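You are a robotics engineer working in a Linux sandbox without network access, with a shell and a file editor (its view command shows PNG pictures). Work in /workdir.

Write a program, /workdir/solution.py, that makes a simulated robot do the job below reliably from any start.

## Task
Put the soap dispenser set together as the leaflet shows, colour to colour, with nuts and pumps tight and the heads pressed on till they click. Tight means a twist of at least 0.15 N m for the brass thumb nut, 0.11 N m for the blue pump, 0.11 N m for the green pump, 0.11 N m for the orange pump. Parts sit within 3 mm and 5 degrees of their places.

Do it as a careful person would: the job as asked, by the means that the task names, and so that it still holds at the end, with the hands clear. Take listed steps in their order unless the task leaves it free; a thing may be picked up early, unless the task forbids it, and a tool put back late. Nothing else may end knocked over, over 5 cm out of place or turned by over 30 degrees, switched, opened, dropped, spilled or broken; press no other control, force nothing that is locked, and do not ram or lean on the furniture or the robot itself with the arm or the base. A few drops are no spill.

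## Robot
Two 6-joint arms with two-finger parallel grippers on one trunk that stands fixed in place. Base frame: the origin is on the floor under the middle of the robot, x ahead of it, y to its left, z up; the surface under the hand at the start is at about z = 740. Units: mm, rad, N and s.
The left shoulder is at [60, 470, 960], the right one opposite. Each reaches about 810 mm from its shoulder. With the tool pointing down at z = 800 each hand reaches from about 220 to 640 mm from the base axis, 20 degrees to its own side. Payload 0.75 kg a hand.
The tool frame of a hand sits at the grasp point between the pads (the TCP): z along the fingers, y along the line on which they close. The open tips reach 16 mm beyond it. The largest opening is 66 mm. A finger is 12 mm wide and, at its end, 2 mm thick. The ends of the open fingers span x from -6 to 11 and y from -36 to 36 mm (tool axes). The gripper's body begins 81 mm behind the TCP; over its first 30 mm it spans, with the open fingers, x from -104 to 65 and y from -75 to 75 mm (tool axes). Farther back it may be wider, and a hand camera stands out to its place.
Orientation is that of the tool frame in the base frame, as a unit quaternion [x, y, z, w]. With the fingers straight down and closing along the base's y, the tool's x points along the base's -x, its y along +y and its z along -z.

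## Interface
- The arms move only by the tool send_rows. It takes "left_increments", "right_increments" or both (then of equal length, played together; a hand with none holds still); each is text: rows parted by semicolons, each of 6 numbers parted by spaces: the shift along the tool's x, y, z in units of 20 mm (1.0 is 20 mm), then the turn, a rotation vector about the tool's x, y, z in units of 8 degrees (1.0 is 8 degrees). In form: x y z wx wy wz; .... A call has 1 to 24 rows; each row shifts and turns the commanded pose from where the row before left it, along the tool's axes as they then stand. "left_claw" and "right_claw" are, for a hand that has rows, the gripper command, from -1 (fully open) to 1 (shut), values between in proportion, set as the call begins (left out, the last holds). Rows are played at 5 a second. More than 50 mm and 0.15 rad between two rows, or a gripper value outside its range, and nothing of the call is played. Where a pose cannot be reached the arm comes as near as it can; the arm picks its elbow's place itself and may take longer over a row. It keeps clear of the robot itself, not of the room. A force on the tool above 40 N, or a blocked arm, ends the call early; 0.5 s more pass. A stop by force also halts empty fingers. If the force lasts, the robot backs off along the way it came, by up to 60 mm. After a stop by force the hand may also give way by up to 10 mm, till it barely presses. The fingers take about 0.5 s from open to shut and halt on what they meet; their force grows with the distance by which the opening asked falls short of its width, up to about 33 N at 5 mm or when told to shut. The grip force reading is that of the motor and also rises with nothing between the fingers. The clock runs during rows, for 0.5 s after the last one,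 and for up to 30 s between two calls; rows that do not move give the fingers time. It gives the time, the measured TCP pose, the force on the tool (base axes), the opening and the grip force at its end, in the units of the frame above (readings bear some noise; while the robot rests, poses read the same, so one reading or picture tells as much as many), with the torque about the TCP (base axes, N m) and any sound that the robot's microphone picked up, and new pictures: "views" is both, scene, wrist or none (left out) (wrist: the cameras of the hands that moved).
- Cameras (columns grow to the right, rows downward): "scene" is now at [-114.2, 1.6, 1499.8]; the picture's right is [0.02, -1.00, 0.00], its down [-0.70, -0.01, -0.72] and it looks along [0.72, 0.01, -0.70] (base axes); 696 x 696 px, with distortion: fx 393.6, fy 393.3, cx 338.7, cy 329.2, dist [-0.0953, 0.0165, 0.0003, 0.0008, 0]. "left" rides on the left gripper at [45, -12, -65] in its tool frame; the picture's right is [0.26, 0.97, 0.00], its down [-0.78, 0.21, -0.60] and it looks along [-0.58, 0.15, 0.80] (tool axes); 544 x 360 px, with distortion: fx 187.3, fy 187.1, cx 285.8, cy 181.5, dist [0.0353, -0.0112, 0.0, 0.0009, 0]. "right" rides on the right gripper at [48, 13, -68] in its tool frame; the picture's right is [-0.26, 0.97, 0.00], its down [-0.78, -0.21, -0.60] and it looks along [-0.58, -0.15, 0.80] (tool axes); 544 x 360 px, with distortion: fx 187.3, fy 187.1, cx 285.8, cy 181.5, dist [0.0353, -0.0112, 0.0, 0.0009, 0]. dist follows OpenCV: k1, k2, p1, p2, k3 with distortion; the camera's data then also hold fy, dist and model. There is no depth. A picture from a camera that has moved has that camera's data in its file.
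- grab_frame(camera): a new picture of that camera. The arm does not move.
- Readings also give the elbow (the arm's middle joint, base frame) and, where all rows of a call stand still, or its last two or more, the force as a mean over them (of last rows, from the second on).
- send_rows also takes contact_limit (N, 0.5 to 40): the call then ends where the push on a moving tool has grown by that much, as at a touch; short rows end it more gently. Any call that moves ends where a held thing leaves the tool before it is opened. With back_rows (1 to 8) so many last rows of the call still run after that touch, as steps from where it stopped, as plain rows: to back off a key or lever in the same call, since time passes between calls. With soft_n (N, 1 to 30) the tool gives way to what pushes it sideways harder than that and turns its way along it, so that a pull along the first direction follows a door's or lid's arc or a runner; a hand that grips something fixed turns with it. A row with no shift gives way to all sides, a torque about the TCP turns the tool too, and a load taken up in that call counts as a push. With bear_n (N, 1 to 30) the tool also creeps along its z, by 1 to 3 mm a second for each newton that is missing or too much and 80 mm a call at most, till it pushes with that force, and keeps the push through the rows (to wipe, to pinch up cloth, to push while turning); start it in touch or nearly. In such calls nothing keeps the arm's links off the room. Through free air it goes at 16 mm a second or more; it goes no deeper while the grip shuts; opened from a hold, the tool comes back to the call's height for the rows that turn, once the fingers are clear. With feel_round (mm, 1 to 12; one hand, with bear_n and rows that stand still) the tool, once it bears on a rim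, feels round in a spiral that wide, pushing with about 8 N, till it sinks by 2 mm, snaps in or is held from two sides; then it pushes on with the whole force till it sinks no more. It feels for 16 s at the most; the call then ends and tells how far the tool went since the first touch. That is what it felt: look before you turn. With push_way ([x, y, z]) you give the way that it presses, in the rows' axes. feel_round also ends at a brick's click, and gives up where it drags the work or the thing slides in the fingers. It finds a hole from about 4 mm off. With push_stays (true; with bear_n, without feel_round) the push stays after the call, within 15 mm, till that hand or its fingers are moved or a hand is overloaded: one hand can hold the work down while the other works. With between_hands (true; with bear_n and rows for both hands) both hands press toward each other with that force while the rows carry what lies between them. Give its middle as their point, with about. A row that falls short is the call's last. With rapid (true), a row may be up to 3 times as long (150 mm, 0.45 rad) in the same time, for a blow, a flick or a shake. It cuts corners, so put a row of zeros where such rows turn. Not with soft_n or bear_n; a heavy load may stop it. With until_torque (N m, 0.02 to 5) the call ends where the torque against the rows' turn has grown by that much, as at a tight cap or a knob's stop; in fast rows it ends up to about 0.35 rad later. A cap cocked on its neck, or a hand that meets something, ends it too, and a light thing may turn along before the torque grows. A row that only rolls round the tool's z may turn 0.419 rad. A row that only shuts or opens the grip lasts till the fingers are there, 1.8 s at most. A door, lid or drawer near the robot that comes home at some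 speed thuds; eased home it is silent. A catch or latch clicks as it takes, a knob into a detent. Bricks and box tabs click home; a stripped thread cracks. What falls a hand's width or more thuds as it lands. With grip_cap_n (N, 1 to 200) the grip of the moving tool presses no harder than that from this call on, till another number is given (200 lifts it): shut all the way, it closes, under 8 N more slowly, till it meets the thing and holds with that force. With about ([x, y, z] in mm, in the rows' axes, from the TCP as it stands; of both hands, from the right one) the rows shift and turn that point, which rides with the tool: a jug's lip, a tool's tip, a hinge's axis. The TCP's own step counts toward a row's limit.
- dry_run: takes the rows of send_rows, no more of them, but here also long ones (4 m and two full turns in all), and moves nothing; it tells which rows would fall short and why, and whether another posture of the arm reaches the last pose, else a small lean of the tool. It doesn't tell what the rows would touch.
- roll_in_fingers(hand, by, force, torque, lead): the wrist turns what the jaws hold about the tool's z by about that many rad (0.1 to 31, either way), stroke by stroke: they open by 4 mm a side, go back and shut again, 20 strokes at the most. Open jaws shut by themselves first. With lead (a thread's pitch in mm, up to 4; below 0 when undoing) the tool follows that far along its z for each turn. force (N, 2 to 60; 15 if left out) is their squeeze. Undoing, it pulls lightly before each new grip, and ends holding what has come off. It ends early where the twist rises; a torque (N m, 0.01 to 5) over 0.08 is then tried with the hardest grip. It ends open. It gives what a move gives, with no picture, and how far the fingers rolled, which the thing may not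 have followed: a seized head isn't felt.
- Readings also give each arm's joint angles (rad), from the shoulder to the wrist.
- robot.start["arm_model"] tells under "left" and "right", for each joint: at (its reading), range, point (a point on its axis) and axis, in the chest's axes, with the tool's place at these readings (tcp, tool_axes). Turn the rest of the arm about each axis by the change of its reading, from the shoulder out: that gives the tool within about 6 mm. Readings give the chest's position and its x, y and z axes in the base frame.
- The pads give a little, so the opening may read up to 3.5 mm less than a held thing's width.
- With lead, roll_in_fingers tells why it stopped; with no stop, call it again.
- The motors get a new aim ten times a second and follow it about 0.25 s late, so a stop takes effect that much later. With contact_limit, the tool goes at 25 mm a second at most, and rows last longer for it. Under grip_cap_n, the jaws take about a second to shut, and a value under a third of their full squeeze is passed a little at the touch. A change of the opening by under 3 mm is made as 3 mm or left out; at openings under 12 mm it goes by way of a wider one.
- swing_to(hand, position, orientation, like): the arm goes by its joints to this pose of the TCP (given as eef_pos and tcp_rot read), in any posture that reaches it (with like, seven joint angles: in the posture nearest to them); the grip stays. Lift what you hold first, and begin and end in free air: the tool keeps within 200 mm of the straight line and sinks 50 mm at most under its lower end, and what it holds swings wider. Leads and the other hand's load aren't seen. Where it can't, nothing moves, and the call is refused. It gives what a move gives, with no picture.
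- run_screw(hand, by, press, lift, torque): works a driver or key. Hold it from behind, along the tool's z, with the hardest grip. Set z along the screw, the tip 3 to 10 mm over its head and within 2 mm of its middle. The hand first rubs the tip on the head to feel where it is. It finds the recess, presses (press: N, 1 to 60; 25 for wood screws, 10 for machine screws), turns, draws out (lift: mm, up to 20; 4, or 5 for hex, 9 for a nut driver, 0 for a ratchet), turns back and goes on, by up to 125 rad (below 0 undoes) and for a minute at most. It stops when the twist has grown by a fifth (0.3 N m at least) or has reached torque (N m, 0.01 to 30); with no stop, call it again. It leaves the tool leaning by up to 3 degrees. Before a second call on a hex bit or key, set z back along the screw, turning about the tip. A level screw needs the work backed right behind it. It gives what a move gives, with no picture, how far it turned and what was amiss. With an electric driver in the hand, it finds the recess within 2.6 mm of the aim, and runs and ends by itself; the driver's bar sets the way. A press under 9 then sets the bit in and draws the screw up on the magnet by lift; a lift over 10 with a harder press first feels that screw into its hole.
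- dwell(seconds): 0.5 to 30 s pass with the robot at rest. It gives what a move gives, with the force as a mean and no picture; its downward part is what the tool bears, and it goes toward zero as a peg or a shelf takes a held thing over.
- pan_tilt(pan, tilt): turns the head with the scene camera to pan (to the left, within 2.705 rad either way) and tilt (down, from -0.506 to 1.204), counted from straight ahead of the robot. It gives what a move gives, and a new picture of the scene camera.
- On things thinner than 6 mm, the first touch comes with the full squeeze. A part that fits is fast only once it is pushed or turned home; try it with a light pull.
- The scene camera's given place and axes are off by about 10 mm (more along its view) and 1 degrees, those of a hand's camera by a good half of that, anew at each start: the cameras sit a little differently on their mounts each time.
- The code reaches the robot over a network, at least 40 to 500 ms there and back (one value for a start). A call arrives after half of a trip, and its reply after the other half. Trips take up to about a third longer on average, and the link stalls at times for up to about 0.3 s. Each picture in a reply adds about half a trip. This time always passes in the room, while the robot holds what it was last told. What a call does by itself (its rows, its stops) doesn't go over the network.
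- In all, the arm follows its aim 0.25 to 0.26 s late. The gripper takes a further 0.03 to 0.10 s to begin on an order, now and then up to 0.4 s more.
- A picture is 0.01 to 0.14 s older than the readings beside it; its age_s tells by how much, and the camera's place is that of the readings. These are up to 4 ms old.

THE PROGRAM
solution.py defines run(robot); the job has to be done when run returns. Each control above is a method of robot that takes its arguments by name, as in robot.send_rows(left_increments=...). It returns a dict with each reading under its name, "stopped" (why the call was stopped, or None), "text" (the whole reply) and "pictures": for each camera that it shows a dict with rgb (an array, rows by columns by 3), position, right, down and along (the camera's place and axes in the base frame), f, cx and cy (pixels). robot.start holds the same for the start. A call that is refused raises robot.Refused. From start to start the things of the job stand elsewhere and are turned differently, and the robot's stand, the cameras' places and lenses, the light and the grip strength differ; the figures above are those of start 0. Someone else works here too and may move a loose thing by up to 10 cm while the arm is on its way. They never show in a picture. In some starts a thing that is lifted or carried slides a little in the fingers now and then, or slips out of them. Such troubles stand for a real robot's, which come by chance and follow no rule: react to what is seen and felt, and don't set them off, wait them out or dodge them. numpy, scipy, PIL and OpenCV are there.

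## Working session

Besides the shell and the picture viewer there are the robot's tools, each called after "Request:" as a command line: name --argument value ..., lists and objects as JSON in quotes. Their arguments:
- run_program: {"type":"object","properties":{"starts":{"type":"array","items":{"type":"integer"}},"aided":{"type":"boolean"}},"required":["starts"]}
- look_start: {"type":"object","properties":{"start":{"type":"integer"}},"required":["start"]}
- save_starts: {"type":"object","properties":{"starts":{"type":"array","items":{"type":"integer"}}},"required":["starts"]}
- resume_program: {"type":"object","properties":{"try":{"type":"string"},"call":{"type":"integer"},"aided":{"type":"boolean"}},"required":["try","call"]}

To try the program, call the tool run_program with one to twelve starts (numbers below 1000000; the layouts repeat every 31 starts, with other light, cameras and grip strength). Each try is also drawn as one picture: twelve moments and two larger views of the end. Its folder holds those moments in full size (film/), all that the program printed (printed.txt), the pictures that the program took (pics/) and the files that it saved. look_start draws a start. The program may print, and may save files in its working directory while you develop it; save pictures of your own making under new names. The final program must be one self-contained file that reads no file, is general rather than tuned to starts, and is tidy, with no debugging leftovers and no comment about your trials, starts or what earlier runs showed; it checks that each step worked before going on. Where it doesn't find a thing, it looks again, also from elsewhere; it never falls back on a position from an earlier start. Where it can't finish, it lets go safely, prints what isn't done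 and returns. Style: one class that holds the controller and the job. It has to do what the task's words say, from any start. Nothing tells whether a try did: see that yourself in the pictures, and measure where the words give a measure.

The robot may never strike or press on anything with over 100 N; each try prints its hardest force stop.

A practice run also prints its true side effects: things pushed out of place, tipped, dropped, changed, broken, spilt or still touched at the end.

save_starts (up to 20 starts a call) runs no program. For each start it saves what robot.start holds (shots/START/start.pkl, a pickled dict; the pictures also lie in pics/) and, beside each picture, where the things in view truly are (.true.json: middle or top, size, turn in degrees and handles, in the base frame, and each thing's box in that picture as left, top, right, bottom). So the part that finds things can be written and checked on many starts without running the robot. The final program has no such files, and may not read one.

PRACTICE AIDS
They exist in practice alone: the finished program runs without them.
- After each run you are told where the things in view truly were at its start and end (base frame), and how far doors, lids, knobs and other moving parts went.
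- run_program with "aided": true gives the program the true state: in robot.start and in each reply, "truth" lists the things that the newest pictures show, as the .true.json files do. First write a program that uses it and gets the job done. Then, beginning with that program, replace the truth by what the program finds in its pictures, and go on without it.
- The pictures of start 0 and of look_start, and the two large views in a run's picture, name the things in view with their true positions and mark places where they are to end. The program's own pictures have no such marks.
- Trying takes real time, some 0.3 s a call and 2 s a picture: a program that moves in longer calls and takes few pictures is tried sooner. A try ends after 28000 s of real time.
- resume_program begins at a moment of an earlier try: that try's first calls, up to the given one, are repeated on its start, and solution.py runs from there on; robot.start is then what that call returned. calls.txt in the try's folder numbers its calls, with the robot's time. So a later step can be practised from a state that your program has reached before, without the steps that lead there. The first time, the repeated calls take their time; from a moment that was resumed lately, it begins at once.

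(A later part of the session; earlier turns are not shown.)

```bash
cd /workdir && cat src/a_*.py src/b_*.py
```

```text
"""Puts the soap dispenser set together with two arms.

The hands first calibrate their joints and cameras on the stand and survey the
table. Every part is then found again from close by, gripped, measured in the
fingers and fitted, in the leaflet's order: bottles, neck bar, nuts, pumps and
heads. Each step is checked by sight or touch before the next one begins.

Lengths are in mm, angles in rad unless a name says degrees. A pose is a 4 x 4
matrix in the base frame.
"""
from collections import namedtuple
from contextlib import suppress
from functools import lru_cache
from types import SimpleNamespace as Record

import cv2
import numpy as np
from scipy.ndimage import map_coordinates
from scipy.spatial import ConvexHull
from scipy.spatial.transform import Rotation

# ---------------------------------------------------------------- geometry

UP = np.array([0.0, 0.0, 1.0])


def rot_x(a):
    c, s = np.cos(a), np.sin(a)
    return np.array([[1, 0, 0], [0, c, -s], [0, s, c]])


def rot_y(a):
    c, s = np.cos(a), np.sin(a)
    return np.array([[c, 0, s], [0, 1, 0], [-s, 0, c]])


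def rot_z(a):
    c, s = np.cos(a), np.sin(a)
    return np.array([[c, -s, 0], [s, c, 0], [0, 0, 1]])


def pose(rotation=None, position=(0, 0, 0)):
    T = np.eye(4)
    if rotation is not None:
        T[:3, :3] = rotation
    T[:3, 3] = position
    return T


def inverse(T):
    return pose(T[:3, :3].T, -T[:3, :3].T @ T[:3, 3])


def apply(T, points):
    return np.asarray(points, float) @ T[:3, :3].T + T[:3, 3]


def shifted(T, by):
    return pose(T[:3, :3], T[:3, 3] + by)


def to_pose(v):
    """The pose of a shift and a rotation vector."""
    return pose(cv2.Rodrigues(np.array(v[3:6], float))[0], v[:3])


def to_vector(T):
    return np.r_[T[:3, 3], Rotation.from_matrix(T[:3, :3]).as_rotvec()]


def nudged(T, v):
    """T shifted and turned about its own origin, both in base axes."""
    return pose(to_pose(v)[:3, :3] @ T[:3, :3], T[:3, 3] + v[:3])


def turned_about(T, point, angle):
    """T turned about the vertical through a point."""
    return pose(rot_z(angle), point - rot_z(angle) @ point) @ T


def between(A, B, share):
    turn = to_vector(inverse(A) @ B)[3:] * share
    return pose(A[:3, :3] @ to_pose(np.r_[0, 0, 0, turn])[:3, :3],
                A[:3, 3] + share * (B[:3, 3] - A[:3, 3]))


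def straight(A, B, step):
    """Poses from A (left out) to B, about a step apart."""
    move = to_vector(inverse(A) @ B)
    count = int(max(np.linalg.norm(move[:3]), 200 * np.linalg.norm(move[3:])) / step) + 1
    return [between(A, B, k / count) for k in range(1, count + 1)]


def unit(v):
    return v / (np.linalg.norm(v, axis=-1, keepdims=True) + 1e-12)


def wrap(angle, period=2 * np.pi):
    return (angle + period / 2) % period - period / 2


def heading(T):
    return np.arctan2(T[1, 0], T[0, 0])


def lean(T):
    """Degrees between a pose's z axis and the vertical."""
    return np.degrees(np.arccos(np.clip(T[2, 2], -1, 1)))


def tool_axes(azimuth, tilt, roll=0.0):
    """A tool that points down, tilted toward an azimuth and rolled about its z."""
    return rot_z(azimuth) @ rot_y(np.pi - tilt) @ rot_z(roll)


# -------------------------------------------------------------- kinematics

HANDS = ("left", "right")
OTHER = {"left": "right", "right": "left"}
MIRROR = {"left": -1.0, "right": 1.0}
SHOULDER = {"left": np.array([60.0, 470, 960]), "right": np.array([60.0, -470, 960])}
UPPER_ARM = np.array([60.0, 0, 300])
FOREARM, HAND_LENGTH = 300.0, 199.7
JOINT_LOW = np.array([-3.0, -1.7, 0.36, -2.95, -1.75, -2.97])
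JOINT_HIGH = np.array([3.0, 1.17, 2.9, 2.95, 2.1, 2.97])
JOINT_SPARE = np.array([0, 0.04, 0.08, 0.04, 0.05, 0.04])


def links(hand, q):
    """Axes of the arm's links, with the elbow's and the wrist's place."""
    s = MIRROR[hand]
    waist = rot_z(s * q[0])
    upper = waist @ rot_y(q[1])
    fore = upper @ rot_y(q[2])
    rolled = fore @ rot_z(s * q[3])
    bent = rolled @ rot_y(q[4])
    elbow = SHOULDER[hand] + upper @ UPPER_ARM
    return (upper, fore, rolled, bent, bent @ rot_z(s * q[5])), elbow, elbow + FOREARM * fore[:, 2]


def forward(hand, q):
    axes, _, wrist = links(hand, q)
    return pose(axes[4], wrist + HAND_LENGTH * axes[4][:, 2])


def joint_lines(hand, q):
    """A point on each joint's axis, and its direction."""
    (upper, fore, rolled, bent, _), elbow, wrist = links(hand, q)
    s = MIRROR[hand]
    return (np.array([SHOULDER[hand], SHOULDER[hand], elbow, wrist, wrist, wrist]),
            np.array([s * UP, upper[:, 1], upper[:, 1], s * fore[:, 2], rolled[:, 1], s * bent[:, 2]]))


def jacobian(hand, q, point):
    places, axes = joint_lines(hand, q)
    return np.vstack([np.cross(axes, point - places).T, axes.T])


def gravity_torque(hand, q):
    """N m that the arm's own weight puts on each joint."""
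    (upper, fore, _, bent, tool), elbow, wrist = links(hand, q)
    places, axes = joint_lines(hand, q)
    torque = np.zeros(6)
    for joints, mass, centre in ((2, 0.79, SHOULDER[hand] + upper @ [21, 0, 206]),
                                 (3, 0.32, elbow + 106 * fore[:, 2]),
                                 (4, 0.41, elbow + 251 * fore[:, 2]),
                                 (5, 0.12, wrist + 47 * bent[:, 2]),
                                 (6, 0.60, wrist + tool @ [-22, 0, 120])):
        arm = centre - places[:joints]
        torque[:joints] += 0.00981 * mass * (axes[:joints, 1] * arm[:, 0] - axes[:joints, 0] * arm[:, 1])
    return torque


def postures(hand, poses, low=JOINT_LOW, high=JOINT_HIGH):
    """Joint angles for many tool poses, shaped (pose, wrist flip, joint); NaN where out of reach."""
    s, upper = MIRROR[hand], np.linalg.norm(UPPER_ARM)
    R = poses[:, :3, :3]
    wrist = poses[:, :3, 3] - HAND_LENGTH * R[:, :, 2] - SHOULDER[hand]
    azimuth = np.arctan2(wrist[:, 1], wrist[:, 0])
    cosine = ((wrist ** 2).sum(1) - upper ** 2 - FOREARM ** 2) / (2 * upper * FOREARM)
    bend = np.arccos(np.clip(cosine, -1, 1))
    pitch = (np.arctan2(np.hypot(wrist[:, 0], wrist[:, 1]), wrist[:, 2])
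             - np.arctan2(FOREARM * np.sin(bend), upper + FOREARM * np.cos(bend)))
    kink = np.arctan2(UPPER_ARM[0], UPPER_ARM[2])
    ca, sa, cp, sp = np.cos(azimuth), np.sin(azimuth), np.cos(pitch + bend), np.sin(pitch + bend)
    M = np.array([[ca * cp, sa * cp, -sp], [-sa, ca, 0 * sa], [ca * sp, sa * sp, cp]]).transpose(2, 0, 1) @ R
    q = np.stack([np.stack([s * azimuth, pitch - kink, bend + kink,
                            s * np.arctan2(f * M[:, 1, 2], f * M[:, 0, 2]),
                            f * np.arccos(np.clip(M[:, 2, 2], -1, 1)),
                            s * np.arctan2(f * M[:, 2, 1], -f * M[:, 2, 0])], 1) for f in (1, -1)], 1)
    q[((q < low) | (q > high)).any(2)] = np.nan
    return q


def joint_path(hand, poses, q, spare=0.0):
    """Joint angles that follow poses from q on without a jump; None where the arm can't."""
    path = []
    low, high = np.minimum(JOINT_LOW - spare, q - 0.005), np.maximum(JOINT_HIGH + spare, q + 0.005)
    for options in postures(hand, np.array(poses), low, high):
        jumps = np.nan_to_num(np.abs(options - q).max(1), nan=9)
        if jumps.min() > 0.6:
            return None
        q = options[jumps.argmin()]
        path.append(q)
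    return path


# ------------------------------------------------------------ convex pieces

def convex(points, colour):
    """A convex piece: corners, face planes, and edges with the faces on either side."""
    points = np.asarray(points, float)
    hull = ConvexHull(points)
    face, k = np.nonzero(hull.neighbors > np.arange(len(hull.neighbors))[:, None])
    near, far = hull.equations[face], hull.equations[hull.neighbors[face, k]]
    sharp = (near[:, :3] * far[:, :3]).sum(1) < 0.99999
    corners = points[hull.vertices]
    centre = (corners.min(0) + corners.max(0)) / 2
    return Record(corners=corners, colour=colour, planes=np.unique(hull.equations.round(5), axis=0),
                  start=points[hull.simplices[face, (k + 1) % 3]][sharp],
                  end=points[hull.simplices[face, (k + 2) % 3]][sharp],
                  near=near[sharp], far=far[sharp], centre=centre, half=corners.max(0) - centre, round=False,
                  radius=np.linalg.norm(corners - centre, axis=1).max())


def box(x, y, z, colour):
    return convex([(a, b, c) for a in x for b in y for c in z], colour)


def ring(rx, ry, z, centre=(0, 0), sides=24):
    a = np.arange(sides) * 2 * np.pi / sides
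    return np.c_[centre[0] + rx * np.cos(a), centre[1] + ry * np.sin(a), np.full(sides, float(z))]


def lathe(profile, colour, centre=(0, 0), sides=24):
    """A piece about the z axis from rows of (z, radius) or (z, x radius, y radius)."""
    grow = 2 / (1 + np.cos(np.pi / sides))
    piece = convex(np.vstack([ring(grow * row[1], grow * row[-1], row[0], centre, sides)
                              for row in profile]), colour)
    piece.round = True
    return piece


def along_edges(start, end, spacing):
    """Points along line segments, with the number of the segment that each lies on."""
    length = np.linalg.norm(end - start, axis=1)
    reach = np.r_[0, np.cumsum(length)]
    at = np.arange(spacing / 2, reach[-1], spacing)
    index = np.searchsorted(reach, at) - 1
    share = (at - reach[index]) / length[index]
    return start[index] + share[:, None] * (end - start)[index], index


def distance_to(piece, points):
    """About how far points lie outside a piece; a round one counts as the cylinder that holds it."""
    off = np.abs(points - piece.centre)
    if piece.round:
        squeeze = piece.half[0] / piece.half[1]
        beyond = np.stack([np.hypot(off[:, 0], off[:, 1] * squeeze) - piece.half[0], off[:, 2] - piece.half[2]])
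    else:
        beyond = (off - piece.half).T
    distance = np.sqrt((np.maximum(beyond, 0) ** 2).sum(0)) + np.minimum(beyond.max(0), 0)
    if not piece.round and np.abs(piece.planes[:, :3]).max(1).min() < 0.999:
        distance = np.maximum(distance, (points @ piece.planes[:, :3].T + piece.planes[:, 3]).max(1))
    return distance


def pierces(piece, eye, points, limit=1.0, margin=0.0):
    """Which rays from the eye to the points meet the piece before that share of their length."""
    rays = points - eye
    hit = np.zeros(len(points), bool)
    near = np.linalg.norm(np.cross(unit(rays), piece.centre - eye), axis=1) < piece.radius + abs(margin)
    if near.any():
        slope = rays[near] @ piece.planes[:, :3].T + 1e-12
        t = (margin - piece.planes[:, :3] @ eye - piece.planes[:, 3]) / slope
        enter, leave = np.where(slope < 0, t, 0).max(1), np.where(slope > 0, t, np.inf).min(1)
        hit[near] = (enter < leave) & (enter < limit)
    return hit


# ------------------------------------------------------ the set and the hand

TABLE = 740.0
COLOURS = ("blue", "green", "orange")
WELLS = {"blue": 85.0, "green": 0.0, "orange": -85.0}
POSTS = (143.0, -143.0)
WELL_FLOOR, POST_TOP, STUD_TOP = 10.0, 107.0, 125.5


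def shape(kind, colour, pieces, holes=(), blank=None):
    corners = np.vstack([piece.corners for piece in pieces])
    coloured = [piece for piece in pieces if piece.colour == colour]
    middle = np.average([piece.centre for piece in coloured], 0, [piece.half.prod() for piece in coloured])
    return Record(kind=kind, colour=colour, pieces=pieces, holes=holes, blank=blank, corners=corners,
                  low=corners.min(0), high=corners.max(0), coloured=coloured, middle=middle)


def bottle_shape(colour):
    return shape("bottle", colour, [
        lathe([(0, 23, 33.7), (5, 23.3, 34.6), (56, 23.3, 34.6), (64, 22.6, 32), (72, 21.2, 28.4)], colour, sides=32),
        lathe([(72, 21.2, 28.4), (79, 19.1, 24.3), (86, 16.4, 19.3)], colour, sides=32),
        lathe([(86, 16.4, 19.3), (96, 11.2, 11.2)], colour, sides=32),
        lathe([(96, 11), (120, 11)], colour)], blank=box((-25, 25), (-22, 22), (12, 52), None))


def pump_shape(colour):
    return shape("pump", colour, [
        lathe([(0, 15), (18, 15)], colour), lathe([(18, 7.5), (26, 7.5)], colour, sides=16),
        lathe([(26, 4), (38, 4)], "plain", sides=16), lathe([(-30, 2), (-18.6, 6), (0, 6)], "plain", sides=16),
        lathe([(-98, 2), (-30, 2)], "plain", sides=12)])


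def head_shape(colour):
    spout = [(x, side * half, z) for x, half in ((8, 7.3), (35.5, 3)) for side in (1, -1) for z in (15, 21.5)]
    return shape("head", colour, [lathe([(13, 13), (21.3, 13), (23, 11.2)], colour),
                                  lathe([(0, 8), (13, 8)], colour, sides=16), convex(spout, colour)])


BOTTLES = {colour: bottle_shape(colour) for colour in COLOURS}
PUMPS = {colour: pump_shape(colour) for colour in COLOURS}
HEADS = {colour: head_shape(colour) for colour in COLOURS}
NUT = shape("nut", "brass", [lathe([(6, 12), (17, 12)], "brass"), lathe([(0, 7.6), (6, 7.6)], "brass", sides=16)],
            [(0, 0, 17, 2.9), (0, 0, 0, 2.9)])
STAND = shape("stand", "dark", [box((-42.5, 42.5), (-160, 160), (0, 30), "dark")]
              + [lathe([(30, 6.5), (POST_TOP, 6.5)], "plain", (0, y), 16) for y in POSTS]
              + [lathe([(POST_TOP, 3), (STUD_TOP, 3)], "plain", (0, y), 12) for y in POSTS])
BAR = shape("bar", "plain", [box((-21, 21), (-158, 158), (0, 6), "plain")],
            [(0, y, 6, 13) for y in WELLS.values()] + [(0, y, 6, 3.5) for y in POSTS])
REST = shape("rest", "wood", [box((-30, 30), (y - 6, y + 6), (0, 16), "wood") for y in (110, -110)]
             + [box((-6, 6), (-104, 104), (0, 4), "wood")])
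PEG_BOARD = shape("peg board", "wood", [box((-30, 30), (-100, 100), (0, 12), "wood")]
                  + [lathe([(12, 7), (24, 3)], None, (0, y), 8) for y in (-65, 0, 65)])
HOLDER = shape("holder", "plain", [box((-20, 20), (-105, 105), (105, 108), "plain"),
                                   box((-40, 40), (-105, 105), (0, 4), "plain")]
               + [box((-20, 20), (y - 2, y + 2), (4, 105), "plain") for y in (103, -103)],
               [(0, y, 108, 7) for y in (-70, 0, 70)])
LEAFLET = shape("leaflet", "white", [convex([(x + dx, y, z) for x, z in ((0, 0), (134, 265)) for dx in (0, 2)
                                             for y in (-210, 210)], "white")])

SHAPES = {"stand": STAND, "neck bar": BAR, "peg board": PEG_BOARD, "pump holder": HOLDER,
          **{f"{colour} bottle": BOTTLES[colour] for colour in COLOURS}, "left nut": NUT, "right nut": NUT,
          **{f"{colour} pump": PUMPS[colour] for colour in COLOURS},
          **{f"{colour} head": HEADS[colour] for colour in COLOURS}}
SEATS = {"neck bar": (0, POST_TOP), "left nut": (POSTS[0], 119.5), "right nut": (POSTS[1], 119.5),
         **{f"{colour} {kind}": (WELLS[colour], z) for colour in COLOURS
            for kind, z in (("bottle", WELL_FLOOR), ("pump", 120.0), ("head", 150.5))}}
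RESTING = {"bar": [pose()],
           "bottle": [pose(), pose(rot_y(np.pi / 2), (0, 0, 23.3))],
           "nut": [pose(), pose(rot_x(np.pi), (0, 0, 17)), pose(rot_y(np.pi / 2), (0, 0, 12))],
           "pump": [pose(rot_y(1.54), (0, 0, 14.8)), pose(rot_y(1.33), (0, 0, 14.6))],
           "head": [pose(), pose(rot_x(np.pi), (0, 0, 23)), pose(rot_y(0.5), (0, 0, 3.9))]
           + [pose(rot_y(0.29) @ rot_x(side * roll), (0, 0, z)) for roll, z in ((np.pi / 2, 13), (1.19, 7.5)) for side in (1, -1)]}

PAD = np.array([3.0, 0.0, 10.0])
OPEN = 66.0
MOUNTS = {"left": to_pose([47.8, -12.2, -67.4, -0.544, -0.419, 1.263]),
          "right": to_pose([47.8, 12.7, -68.7, -0.448, -0.583, 1.760])}


@lru_cache(maxsize=None)
def stand_with(*parts):
    """The stand as one shape with parts, each given by its name and by how far it has sunk into its seat."""
    return shape("stand", "dark", STAND.pieces + [convex(piece.corners + (0, *SEATS[name]) - sunk * UP, piece.colour)
                                                  for name, sunk in parts for piece in SHAPES[name].coloured])


def finger_ends(gap):
    """The tapering ends of the fingers, as the hand's camera sees them."""
    corners = [(x, y, z) for z, xs, ys in ((16.85, (-2.2, 7.6), (0.2, 1.45)), (-30, (-17.1, 17.9), (3.8, 20.6)))
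               for x in xs for y in ys]
    return shape("fingers", "dark", [convex([(x, side * (gap / 2 + y), z) for x, y, z in corners], "dark")
                                     for side in (1, -1)])


def finger_roots(gap):
    """The rest of the fingers, up to the rounded knuckles below the camera."""
    profiles = (((-22, -29), (20, -29), (27, -45), (-26, -45)),
                ((-26, -45), (27, -45), (34, -52), (35, -57), (32, -64), (-26, -64)))
    return [convex([(x - back, side * (gap / 2 + y), z) for x, z in profile for y, back in ((4.5, 0), (12, 0), (30, 7))], None)
            for profile in profiles for side in (1, -1)]


def filled(x, y, z, radius):
    """Balls (x, y, z, radius) that fill a box."""
    axes = [np.linspace(low + radius, high - radius, max(2, int(np.ceil((high - low) / (1.4 * radius)))))
            if high - low > 2 * radius else [(low + high) / 2] for low, high in (x, y, z)]
    return [(a, b, c, 1.15 * radius) for a in axes[0] for b in axes[1] for c in axes[2]]


@lru_cache(maxsize=None)
def hand_balls(gap):
    """The gripper as balls in the tool frame."""
    balls = (filled((-38, 32), (-78, 78), (-101, -72), 14.5) + filled((44, 68), (-26, 26), (-94, -68), 12)
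             + filled((-118, -40), (-26, 26), (-141, -90), 18) + filled((-42, 42), (-36, 36), (-150, -100), 24)
             + [(0, 0, -175, 36), (0, 0, -205, 36)])
    finger = filled((-28, 32), (4, 32), (-72, -34), 14)
    for z in (15.2, 12, 8.5, 4.5, 0, -5, -11, -18, -26):
        share = (16.5 - z) / 46.5
        radius = max(1.4, 0.8 + 8.5 * share)
        low, high = -2.4 - 15 * share + radius, 7.8 + 11 * share - radius
        finger += [(x, 3.6 * share + radius, z, radius) for x in np.linspace(low, high, 3)]
    return np.array(balls + [(x, side * (gap / 2 + y), z, r) for side in (1, -1) for x, y, z, r in finger])


def part_balls(model):
    """A part as balls in its own frame."""
    balls = []
    for piece in model.pieces:
        radius = max(piece.half.min(), 3.0)
        apart = max(radius, piece.half.max() / 11)
        spans = [np.linspace(-1, 1, int(np.ceil(2 * (half - radius) / apart)) + 1) * (half - radius)
                 if half > radius + 0.5 else [0.0] for half in piece.half]
        grid = np.array([(x, y, z) for x in spans[0] for y in spans[1] for z in spans[2]])
        if piece.round and len(spans[0]) > 1:
            size = np.abs(grid[:, :2]).max(0)
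            grid[:, :2] /= np.maximum(np.linalg.norm(grid[:, :2] / size, axis=1), 1)[:, None]
        balls += [(*(piece.centre + point), radius) for point in grid]
    return np.array(balls)
```

```bash
cd /workdir && cat src/d_*.py
```

```text
# ----------------------------------------------------------------- planning

# How far forward and up the hands must keep from the robot's deck, and from the columns of its shoulders.
DECK, COLUMN, COLUMN_HALF_WIDTH = (172.0, 831.0), (160.0, 901.0), 49.0
PARKED = np.array([-0.2, -0.25, 1.6, 0.0, 1.4, 0.0])
STANDOFF, SLACK = 45.0, 12.0
DETOUR, ONWARD_UNKNOWN = 3.0, 25.0
SYMMETRY = {"bottle": 180, "bar": 180, "nut": 10, "pump": 10, "head": 360, "holder": 180, "stand": 360}
LIFT = {"bottle": 45.0, "bar": 45.0, "nut": 30.0, "pump": 115.0, "head": 30.0}
TURNED_WIDTH = {"nut": 24, "pump": 30, "head": 26}
# Degrees by which the camera's side of the hand dips, and what that costs in fitting.
# The foot of a long part drops out of the picture, and a pump's own collar can hide the neck.
VIEWS = {"pump": ((-50, -44, 0, 30, 37, 41, 180), (0.5, 2.5, 2.5, 0, 0, 7, 20)),
         "bottle": ((-40, 10, 33, 45, 60, 180), (3, 0, 0, 4, 9, 20)), None: ((-40, 10, 45, 180), (4, 0, 0, 20))}
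SWEEP = np.array([1.1, 1.0, 0.8, 0.6, 0.7, 0.3])


def clearance(balls, poses, things, floor=TABLE, ample=30.0):
    """For each pose, how far balls that ride on it stay from the table, the robot and the things."""
    points = balls[:, :3] @ poses[:, :3, :3].transpose(0, 2, 1) + poses[:, None, :3, 3]
    radii = balls[:, 3]
    x, y, z = np.moveaxis(points, -1, 0)
    deck = np.maximum(x - DECK[0], z - DECK[1])
    column = np.maximum(np.maximum(x - COLUMN[0], z - COLUMN[1]), np.abs(np.abs(y) - SHOULDER["left"][1]) - COLUMN_HALF_WIDTH)
    free = np.minimum((np.minimum(z - floor, np.minimum(deck, column)) - radii).min(1), ample)
    low, high = points.min(1) - radii.max() - ample, points.max(1) + radii.max() + ample
    for thing in things:
        corners = apply(thing.T, thing.shape.corners)
        near = np.flatnonzero((low < corners.max(0)).all(1) & (high > corners.min(0)).all(1) & (free > -4))
        local = apply(inverse(thing.T), points[near])
        outside = np.maximum(thing.shape.low - local, local - thing.shape.high).max(2)
        row, ball = np.nonzero(outside - radii < free[near, None])
        if len(row):
            gaps = np.min([distance_to(piece, local[row, ball]) for piece in thing.shape.pieces], 0)
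            np.minimum.at(free, near[row], gaps - radii[ball])
    return free


def grasp(spot, azimuth, tilt, roll, depth=0.0, side=0.0):
    """The tool's pose in a part's frame, from angles in degrees; the pads meet at the spot."""
    axes = rot_z(np.radians(azimuth)) @ rot_x(np.radians(side)) @ tool_axes(0, *np.radians([tilt, roll]))
    return pose(axes, np.array(spot, float) - axes @ (PAD - [0, 0, depth]))


def carried(shape, grip):
    """The balls of a held part in the tool frame."""
    balls = part_balls(shape)
    return np.c_[apply(grip, balls[:, :3]), balls[:, 3]]


def awkwardness(q):
    """A cost of postures near full stretch, a straight wrist or a joint's end; infinite where out of reach."""
    margin = np.minimum(q - JOINT_LOW, JOINT_HIGH - q)[..., 3:].min(-1)
    cost = (8 * np.maximum(1.0 - q[..., 2], 0) + 8 * np.maximum(0.35 - np.abs(q[..., 4]), 0)
            + 25 * np.maximum(q[..., 1] - 1.1, 0) + 6 * np.maximum(q[..., 2] - 2.45, 0)
            + 15 * np.maximum(0.2 - margin, 0) + 0.6 * (q[..., 4] < 0) + 0.1 * np.abs(q[..., 3]) + 0.05 * np.abs(q[..., 5]))
    return np.nan_to_num(cost, nan=np.inf)


def rate(hand, poses, balls, things, floor=TABLE, least=1.5, near=None):
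    """The best posture for each tool pose, and a cost that is infinite where it is out of reach or not free."""
    options = postures(hand, poses)
    costs = awkwardness(options)
    if near is not None:
        costs += 0.3 * np.nan_to_num(np.abs(options - near)[..., 3:].sum(-1))
    row, flip = np.arange(len(poses)), costs.argmin(1)
    cost = costs[row, flip]
    able = np.flatnonzero(np.isfinite(cost))
    for some in np.split(able, np.arange(500, len(able), 500)) if len(able) and things is not None else ():
        room = clearance(balls, poses[some], things, floor)
        cost[some] += np.where(room < least, np.inf, 15 / np.maximum(room + 1, 1))
    return options[row, flip], cost


def raised(hand, q, rise):
    """A posture like q with the tool higher up, and nearer to the shoulder if it has to be."""
    T = forward(hand, q)
    inward = unit((SHOULDER[hand] - T[:3, 3]) * [1, 1, 0])
    for share in (0, 0.3, 0.7):
        path = joint_path(hand, straight(T, shifted(T, rise * (UP + share * inward)), 25), q)
        if path and path[-1][2] > min(q[2], 0.6):
            return path[-1]
    return np.maximum(q - [0, rise / 450, 0, 0, 0, 0], JOINT_LOW)


def route(hand, start, goal, balls, things, floor=TABLE):
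    """Postures to swing through from one to another, no higher than need be; None if there is no free way."""
    def room(stops):
        steps = [np.linspace(a, b, int(np.abs((b - a) * SWEEP).max() / 0.04) + 2) for a, b in zip(stops, stops[1:])]
        return clearance(balls, np.array([forward(hand, q) for q in np.vstack(steps)]), things, floor).min()

    needs = [min(room([q, q]) - 2, 20) for q in (start, goal)]
    if room([start, goal]) >= min(needs) and (min(needs) >= 16 or np.abs(goal - start).max() < 0.3):
        return [goal]
    ends = [[], []]
    for rise in (30, 60, 100, 150, 210, 280):
        for side, q in enumerate((start, goal)):
            high = raised(hand, q, rise)
            if room([q, high]) >= needs[side]:
                ends[side].append(high)
        for way in ([*ends[0][-1:], goal], [*ends[1][-1:], goal], [*ends[0][-1:], *ends[1][-1:], goal]):
            high = ([start] * (len(way) < 3) + way)[:2 + (len(way) < 3)]
            if len(way) > 1 and room([start] + way) >= min(needs) and room(high) >= 16:
                return way
    return None


def way_out(hand, q, balls, things, ways, tolerance=1.0):
    """Of ways, each a list of shifts from the tool's pose at q, the one with most room.

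    It has to end under the open sky, and may be tighter than its start by a tolerance. None if there is no such way.
    """
    T = forward(hand, q)
    least = min(clearance(balls, T[None], things)[0], 2.0) - tolerance
    best, most = None, -np.inf
    for rank, shifts in enumerate(ways):
        stops = [T] + [shifted(T, shift) for shift in shifts]
        above = clearance(balls, np.array([shifted(stops[-1], rise * UP) for rise in range(0, 121, 20)]), things)
        if above[0] < 6 or above.min() < 2 or 0.3 * min(above[0], 18) + 7 - 0.1 * rank < most:
            continue
        poses = [step for a, b in zip(stops, stops[1:]) for step in straight(a, b, 7)]
        path = joint_path(hand, poses, q)
        room = clearance(balls, np.array(poses), things) if path else None
        if path and room.min() >= least:
            worth = (np.minimum(room, 6).mean() + np.minimum(room, 1).min() + 0.3 * min(above[0], 18) - 0.1 * rank
                     - 8 * max(0.55 - np.min(path, 0)[2], 0))
            if worth > most:
                best, most = Record(stops=stops[1:], q=path[-1]), worth
    return best


def ways_back(T):
    """Ways for an empty hand to come to a grasp or to leave it."""
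    back = -STANDOFF * T[:3, 2]
    return [[back, back + 25 * UP], [back], [back, 2 * back], [back, back + 60 * UP], [back, 3 * back],
            [back, back + 110 * UP], [back / 2, back / 2 + 60 * UP]]


def ways_up(T):
    """Ways to take a part from where it lies."""
    level = [np.array([np.cos(a), np.sin(a), 0]) for a in np.arange(0, 6.2, np.pi / 4)]
    return ([[50 * UP], [130 * UP], [15 * UP, 15 * UP - 70 * T[:3, 2]], [4 * UP, 4 * UP - 110 * T[:3, 2]]]
            + [[rise * UP, rise * UP + far * way, (rise + 45) * UP + far * way]
               for rise in (6, 45) for far in (25, 70, 120) for way in level])


def aimed_at(target, distance, azimuths, tilts, rolls):
    """Tool poses that point at a target, from angles in degrees."""
    axes = [tool_axes(*np.radians([a, t, r])) for a in azimuths for t in tilts for r in rolls]
    return np.array([pose(R, target - distance * R[:, 2]) for R in axes])


def grasp_rows(kind):
    """The grasps of a kind of thing. Those that can't fit a part serve to fetch it out of a tight place."""
    def family(spot, width, cost, tilts, azimuths=(0,), skews=(0,), sides=(0,), depths=(0,), fits=-1, wider=0):
        return [Record(pose=grasp(spot, azimuth, tilt, roll + skew, depth, side), width=width, fits=tilt <= fits,
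                       opening=width + SLACK + wider + abs(skew) // 4,
                       cost=cost + abs(skew) / 12 + abs(side) / 8 - depth / 3)
                for azimuth in azimuths for tilt in tilts for roll in (0, 180)
                for skew in skews for side in sides for depth in depths]

    def either_way(*azimuths):
        return sorted({(sign * azimuth + half) % 360 for azimuth in azimuths for sign in (1, -1) for half in (0, 180)})

    if kind == "holder":
        return [row for y in (103, -103) for z in (45, 60) for row in family((-8, y, z), 4, 0, range(35, 86, 5), wider=6)]
    if kind == "stand":
        return [row for y in POSTS for row in family((0, y, 80), 13, 0, range(40, 81, 10), range(0, 360, 15), wider=6)]
    if kind == "bottle":
        return family((0, 0, 109), 22, 0, range(0, 121, 10), range(0, 180, 10), fits=90)
    if kind == "bar":
        return [row for y in (0, -15, 15) for tilt in range(0, 46, 3)
                for row in family((0, y, 3), 42, abs(y) / 5 + tilt / 40, [tilt], [90], depths=(0, -5.5), fits=90)]
    if kind == "nut":
        return (family((0, 0, 12), 24, 0, range(0, 181, 5), fits=90)
                + family((0, 0, 12), 24, 1, range(20, 56, 5), skews=(-36, -24, -12, 12, 24, 36), depths=(-3,))
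                + family((0, 0, 12), 24, 1, range(125, 181, 10), depths=(-4.5,)))
    if kind == "pump":
        across = range(35, 146, 10)
        return (family((0, 0, 9), 30, 0, range(30, 151, 6), fits=90) + family((0, 0, -10), 12, 1.5, across)
                + family((0, 0, 9), 30, 1.5, across, skews=(-28, -14, 14, 28)) + family((0, 0, 35), 8, 5, across)
                + [row for z in (-38, -60, -86) for row in family((0, 0, z), 4, 2 - z / 25, across, skews=range(-40, 41, 20))])
    cap, spout, steep = (0, 0, 17), (25, 0, 18.2), [*range(0, 56, 10), *range(130, 181, 10)]
    return ([row for skew in (0, 10, 20)
             for row in family(cap, 26, skew / 20, range(0, 181, 10), either_way(skew), depths=(0, -3.5), fits=90)]
            + family(cap, 26, 1, steep, either_way(0, 15, 30), sides=(-24, -12, 12, 24), depths=(-1.5,), wider=2)
            + family(cap, 26, 3, steep, either_way(33, 46), depths=(0, -3.5), wider=12)
            + family((11.2, 0, 18), 48, 5, steep, either_way(90, 75), depths=(-2,))
            + family(spout, 10, 4, steep, either_way(0, 15, 30), depths=(-3,), wider=2)
            + family((0, 0, 5), 16, 0, range(110, 181, 10), either_way(60, 75, 90))
            + family((23, 0, 18.2), 6, -9, [0], range(-30, 211, 15), sides=[90], depths=(0, -2.5), fits=90))


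def table_of(kind, rows):
    """Grasps as arrays, each in all the turns that leave the thing the same.

    For fitting, those cost least in which the camera looks past the part at what lies below it.
    """
    spins = np.array([pose(rot_z(np.radians(turn))) for turn in range(0, 360, SYMMETRY[kind])])
    poses, widths, openings, costs, fits = (np.array([vars(row)[key] for row in rows])
                                            for key in ("pose", "width", "opening", "cost", "fits"))
    camera_dip = np.degrees(np.arctan2(-poses[:, 2, 0], -poses[:, 2, 2]))
    fitting = np.where(fits, np.interp(camera_dip, *VIEWS.get(kind, VIEWS[None])), np.inf)
    return Record(poses=spins[None] @ poses[:, None], widths=widths, openings=openings, costs=costs, fitting=fitting)


@lru_cache(maxsize=None)
def grasp_table(kind):
    """The grasps of a kind of thing that the open hand can take up."""
    aloft = Record(shape=next(shape for shape in SHAPES.values() if shape.kind == kind), T=pose(None, (2000, 0, 2000)))

    def room(row, gap, *backs):
        poses = np.array([aloft.T @ row.pose @ pose(None, -back * UP) for back in backs])
        return clearance(hand_balls(gap), poses, [aloft]).min()

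    return table_of(kind, [row for row in grasp_rows(kind) if room(row, row.opening, 0, 10, 25) > 1.5
                           and (row.opening > row.width + SLACK or room(row, row.width, 0) > 1.5 * row.fits - 2.5)])


def hold_costs(hand, table, T, things, lift=12.0, extra=0.0, near=None):
    """Cost and posture of each grasp of a thing at a pose, with room to draw back and lift. Without things, by reach."""
    tools = T @ table.poses
    cost, q = np.full(tools.shape[:2], np.inf), np.zeros(tools.shape[:2] + (6,))
    corners = np.array([(x, y, z, 1) for x, side, z in ((-110, 18, -98), (62, 20, -74), (0, 70, -80)) for y in (side, -side)])
    able = ((tools[..., 2, :] @ corners.T).min(-1) > TABLE + 8) & np.isfinite(table.costs + extra)[:, None]
    for z, half, outer in ((16, 4, 1), (-42, 22, 26)):
        lowest = tools[..., 2, :] @ (2.5, 0, z, 1) - half * np.abs(tools[..., 2, 0])
        able &= lowest - (table.openings[:, None] / 2 + outer) * np.abs(tools[..., 2, 1]) > TABLE + 1
    for opening in np.unique(table.openings[able.any(1)]):
        some = able & (table.openings == opening)[:, None]
        q[some], cost[some] = rate(hand, tools[some], hand_balls(opening), things, near=near)
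        for away in () if things is None else (tools @ pose(None, -25 * UP), pose(None, lift * UP) @ tools):
            some &= np.isfinite(cost)
            if some.any():
                cost[some] = 0.75 * cost[some] + 0.25 * rate(hand, away[some], hand_balls(opening), things, least=0.5)[1]
    row, spin = np.arange(len(cost)), cost.argmin(1)
    return cost[row, spin] + extra, q[row, spin]


def pick_cost(shape, T, things):
    table = grasp_table(shape.kind)
    return min(hold_costs(hand, table, T, things, extra=table.costs)[0].min() for hand in HANDS)


def fitting_costs(shape, goals, things):
    """For each hand and grasp, the cost of fitting a part at the best of its goals, given as (cost, pose)."""
    table = grasp_table(shape.kind)
    return {hand: table.costs + np.min([cost + hold_costs(hand, table, T, things, LIFT[shape.kind], table.fitting)[0]
                                        for cost, T in goals], 0) for hand in HANDS}


def free_places(shape, T, things, area):
    """Poses in which a part that is at T could be laid down among the things, each with a cost."""
    spots = level_grid(*WORKSPACE, TABLE, 35).reshape(-1, 3)
    spots = spots[(spots[:, :2] @ area[:, :2].T + area[:, 2]).max(1) < 0]
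    ways = {"nut": [0, 2], "head": [0, 2, 3, 4]}.get(shape.kind, [0])
    rests = [RESTING[shape.kind][way] for way in ways if way == 0 or lean(T) > 45 or lean(RESTING[shape.kind][way]) < 45]
    places = []
    for rest in rests:
        span = SYMMETRY[shape.kind] if rest[2, 2] > 0.99 else 360
        poses = np.array([pose(rot_z(turn), spot) @ rest for spot in spots for turn in np.radians(np.arange(0, span, 45))])
        room = clearance(part_balls(shape), poses, things, floor=0, ample=60)
        best = np.argsort(-room + 0.06 * np.abs(poses[:, 1, 3]))[:400]
        wobbly = 10 < lean(rest) < 45
        places += [((60 - room[k]) / 30 + wobbly, poses[k]) for k in best if room[k] > 14]
    return places


def stopovers(shape, places, holds, fittings, things):
    """Of places to lay a part down, some that one of the holds can reach, with the cost of fitting it from there."""
    table = grasp_table(shape.kind)

    def onward(place, among):
        return min(ONWARD_UNKNOWN, *(hold_costs(hand, table, place, among, extra=fittings[hand])[0].min() for hand in HANDS))

    rough = []
    for cost, place in places:
        there = min(hold_costs(hand, grasps, place, None, extra=extra)[0].min() for hand, grasps, extra in holds)
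        if np.isfinite(there):
            rough.append((cost + there + onward(place, None), cost, place))
    rough.sort(key=lambda entry: entry[0])
    return [(cost + onward(place, things), place) for _, cost, place in rough[:12] + rough[12:120:6]]


def moves_of(hand, table, costs, q, T):
    return [Record(cost=costs[k], hand=hand, q=q[k], T=T, width=table.widths[k], opening=table.openings[k],
                   fits=np.isfinite(table.fitting[k])) for k in np.flatnonzero(np.isfinite(costs))]


def pick_moves(shape, T, goals, things, later, area):
    """Ways to take a part toward its goals. With later things given, it is only to be set aside for that time."""
    table = grasp_table(shape.kind)
    picks = {hand: hold_costs(hand, table, T, things) for hand in HANDS}
    fittings = fitting_costs(shape, goals, later or things)
    moves = [move for hand, (costs, q) in picks.items() if not later
             for move in moves_of(hand, table, costs + fittings[hand], q, T)]
    holds = [(hand, table, costs + table.costs) for hand, (costs, _) in picks.items() if np.isfinite(costs).any()]
    if holds and shape is not BAR and not any(move.cost < DETOUR + 3 for move in moves):
        stops = stopovers(shape, free_places(shape, T, things + (later or []), area), holds, fittings, later or things)
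        for hand, _, extra in holds if stops else ():
            costs = np.min([cost + hold_costs(hand, table, place, things, 40, extra)[0] for cost, place in stops], 0)
            moves += moves_of(hand, table, DETOUR + costs, picks[hand][1], T)
    return moves


def put_moves(hand, hold, goals, things, lift, extra=0.0):
    """Ways to bring a part that is in a hold to one of its goals."""
    moves = []
    for cost, T in goals:
        costs, q = hold_costs(hand, hold, T, things, lift, cost + extra)
        moves += moves_of(hand, hold, costs, q, forward(hand, q[0]) @ inverse(hold.poses[0, 0]))
    return moves


def turn_moves(shape, T, angles, things):
    """Ways to turn an upright part in one stroke, by as much as can be of one of some angles."""
    table = grasp_table(shape.kind)
    rows = np.flatnonzero(np.isfinite(table.fitting) & (table.widths == TURNED_WIDTH[shape.kind]))
    rows, spins = (index.ravel() for index in np.meshgrid(rows, np.arange(0, table.poses.shape[1], 2)))
    grasps = table.poses[rows, spins]
    slant = table.costs[rows] + 1.5 / np.maximum(-grasps[:, 2, 2], 0.01) ** 2
    moves = []
    for hand, angle in ((hand, angle) for hand in HANDS for angle in angles):
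        turns = np.linspace(0, angle, int(abs(angle) / 0.17) + 2)
        tools = T @ np.array([pose(rot_z(turn)) for turn in turns])[:, None] @ grasps
        q = postures(hand, tools.reshape(-1, 4, 4)).reshape(len(turns), -1, 2, 6)
        costs = awkwardness(q)
        steps = np.cumprod((costs < 5) & (np.abs(np.diff(q, axis=0, prepend=q[:1])).max(-1) < 0.45), 0).sum(0)
        worst = np.take_along_axis(np.maximum.accumulate(costs), np.maximum(steps - 1, 0)[None], 0)[0]
        rough = slant[:, None] + worst + 2.5 * np.abs(angle - turns[steps - 1]) / max(abs(angles[0]) / 4, 0.6)
        rough[steps < 2] = np.inf
        for k, flip in zip(*np.unravel_index(np.argsort(rough, None)[:60], rough.shape)):
            room = clearance(hand_balls(table.openings[rows[k]]), tools[:steps[k, flip], k], things) if steps[k, flip] else []
            free = int(np.cumprod(np.array(room) > 2).sum())
            if free > 1:
                short = abs(turns[steps[k, flip] - 1] - turns[free - 1]) / max(abs(angles[0]) / 4, 0.6)
                moves.append(Record(cost=rough[k, flip] + 2.5 * short + 10 / room[:free].min(), hand=hand, T=T,
                                    q=q[0, k, flip], width=table.widths[rows[k]], opening=table.openings[rows[k]],
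                                    fits=True, angle=turns[free - 1]))
    return moves


def first_free(moves, shape, things, lifted=True):
    """The first of the moves whose grasp can be got at and, if it is to be lifted, left again with the thing."""
    for move in moves[:150]:
        tool = forward(move.hand, move.q)
        move.grasp = inverse(move.T) @ tool
        move.entry = way_out(move.hand, move.q, hand_balls(move.opening), things + [Record(shape=shape, T=move.T)],
                             ways_back(tool))
        if move.entry and lifted:
            laden = np.vstack([hand_balls(move.width), carried(shape, inverse(move.grasp))])
            move.lift = way_out(move.hand, move.q, laden, things, ways_up(tool))
        if move.entry and (not lifted or move.lift):
            return move
    return None


def sweeps_clear(fixture, goal, things):
    """Whether a fixture that is dragged to a goal keeps off the things that don't ride on it."""
    away = pose(None, (1000, 0, 0))
    backs = np.array([away @ inverse(T) for T in [fixture.T] + straight(fixture.T, goal, 12)])
    for thing in things:
        if not rides_on(fixture, thing):
            room = clearance(part_balls(thing.shape), backs @ thing.T, [Record(shape=fixture.shape, T=away)], floor=-99)
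            if room.min() < min(room[0] - 1, 4):
                return False
    return True


def rides_on(fixture, thing):
    return ground([fixture], apply(thing.T, thing.shape.middle)) > TABLE


def pulled_by_post(T, post, way):
    """Where the stand ends if one of its posts is pulled: it slides lengthwise, and swings about its other half."""
    lever = 1.45 * post * T[:3, 1]
    turn = np.cross(lever, way)[2] / (lever @ lever)
    return shifted(turned_about(T, apply(T, (0, post, 0)) - lever, turn), (way @ T[:3, 1]) * T[:3, 1])


def drag_goals(fixture, far):
    """Poses to which a fixture can be dragged by going so far."""
    T, ways = fixture.T, ring(far, far, 0, sides=12)
    if fixture.shape is STAND:
        return [pulled_by_post(T, post, way) for post in POSTS for way in ways]
    return [nudged(T, np.r_[way, 0, 0, turn]) for way in ways for turn in np.radians([0, 20, -20, 40, -40])]


def drag_moves(fixture, goal, things):
    """Grasps with which an arm can drag a fixture to a goal."""
    table = grasp_table(fixture.shape.kind)
    pulls = np.linalg.norm(table.poses[:, 0, :, 3] @ (goal - fixture.T).T, axis=1)
    idle = np.where((fixture.shape is STAND) & (pulls < 0.7 * pulls.max()), np.inf, 0)
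    moves = []
    for hand in HANDS:
        costs, q = hold_costs(hand, table, fixture.T, things, extra=idle)
        for move in sorted(moves_of(hand, table, costs, q, fixture.T), key=lambda move: move.cost)[:25]:
            hold = inverse(fixture.T) @ forward(hand, move.q)
            poses = [T @ hold for T in straight(fixture.T, goal, 12)]
            path = joint_path(hand, poses, move.q)
            room = clearance(hand_balls(move.opening), np.array(poses), things).min()
            if path and room > 4:
                move.cost += awkwardness(np.array(path)).max() + 15 / room
                moves.append(move)
    return moves
```

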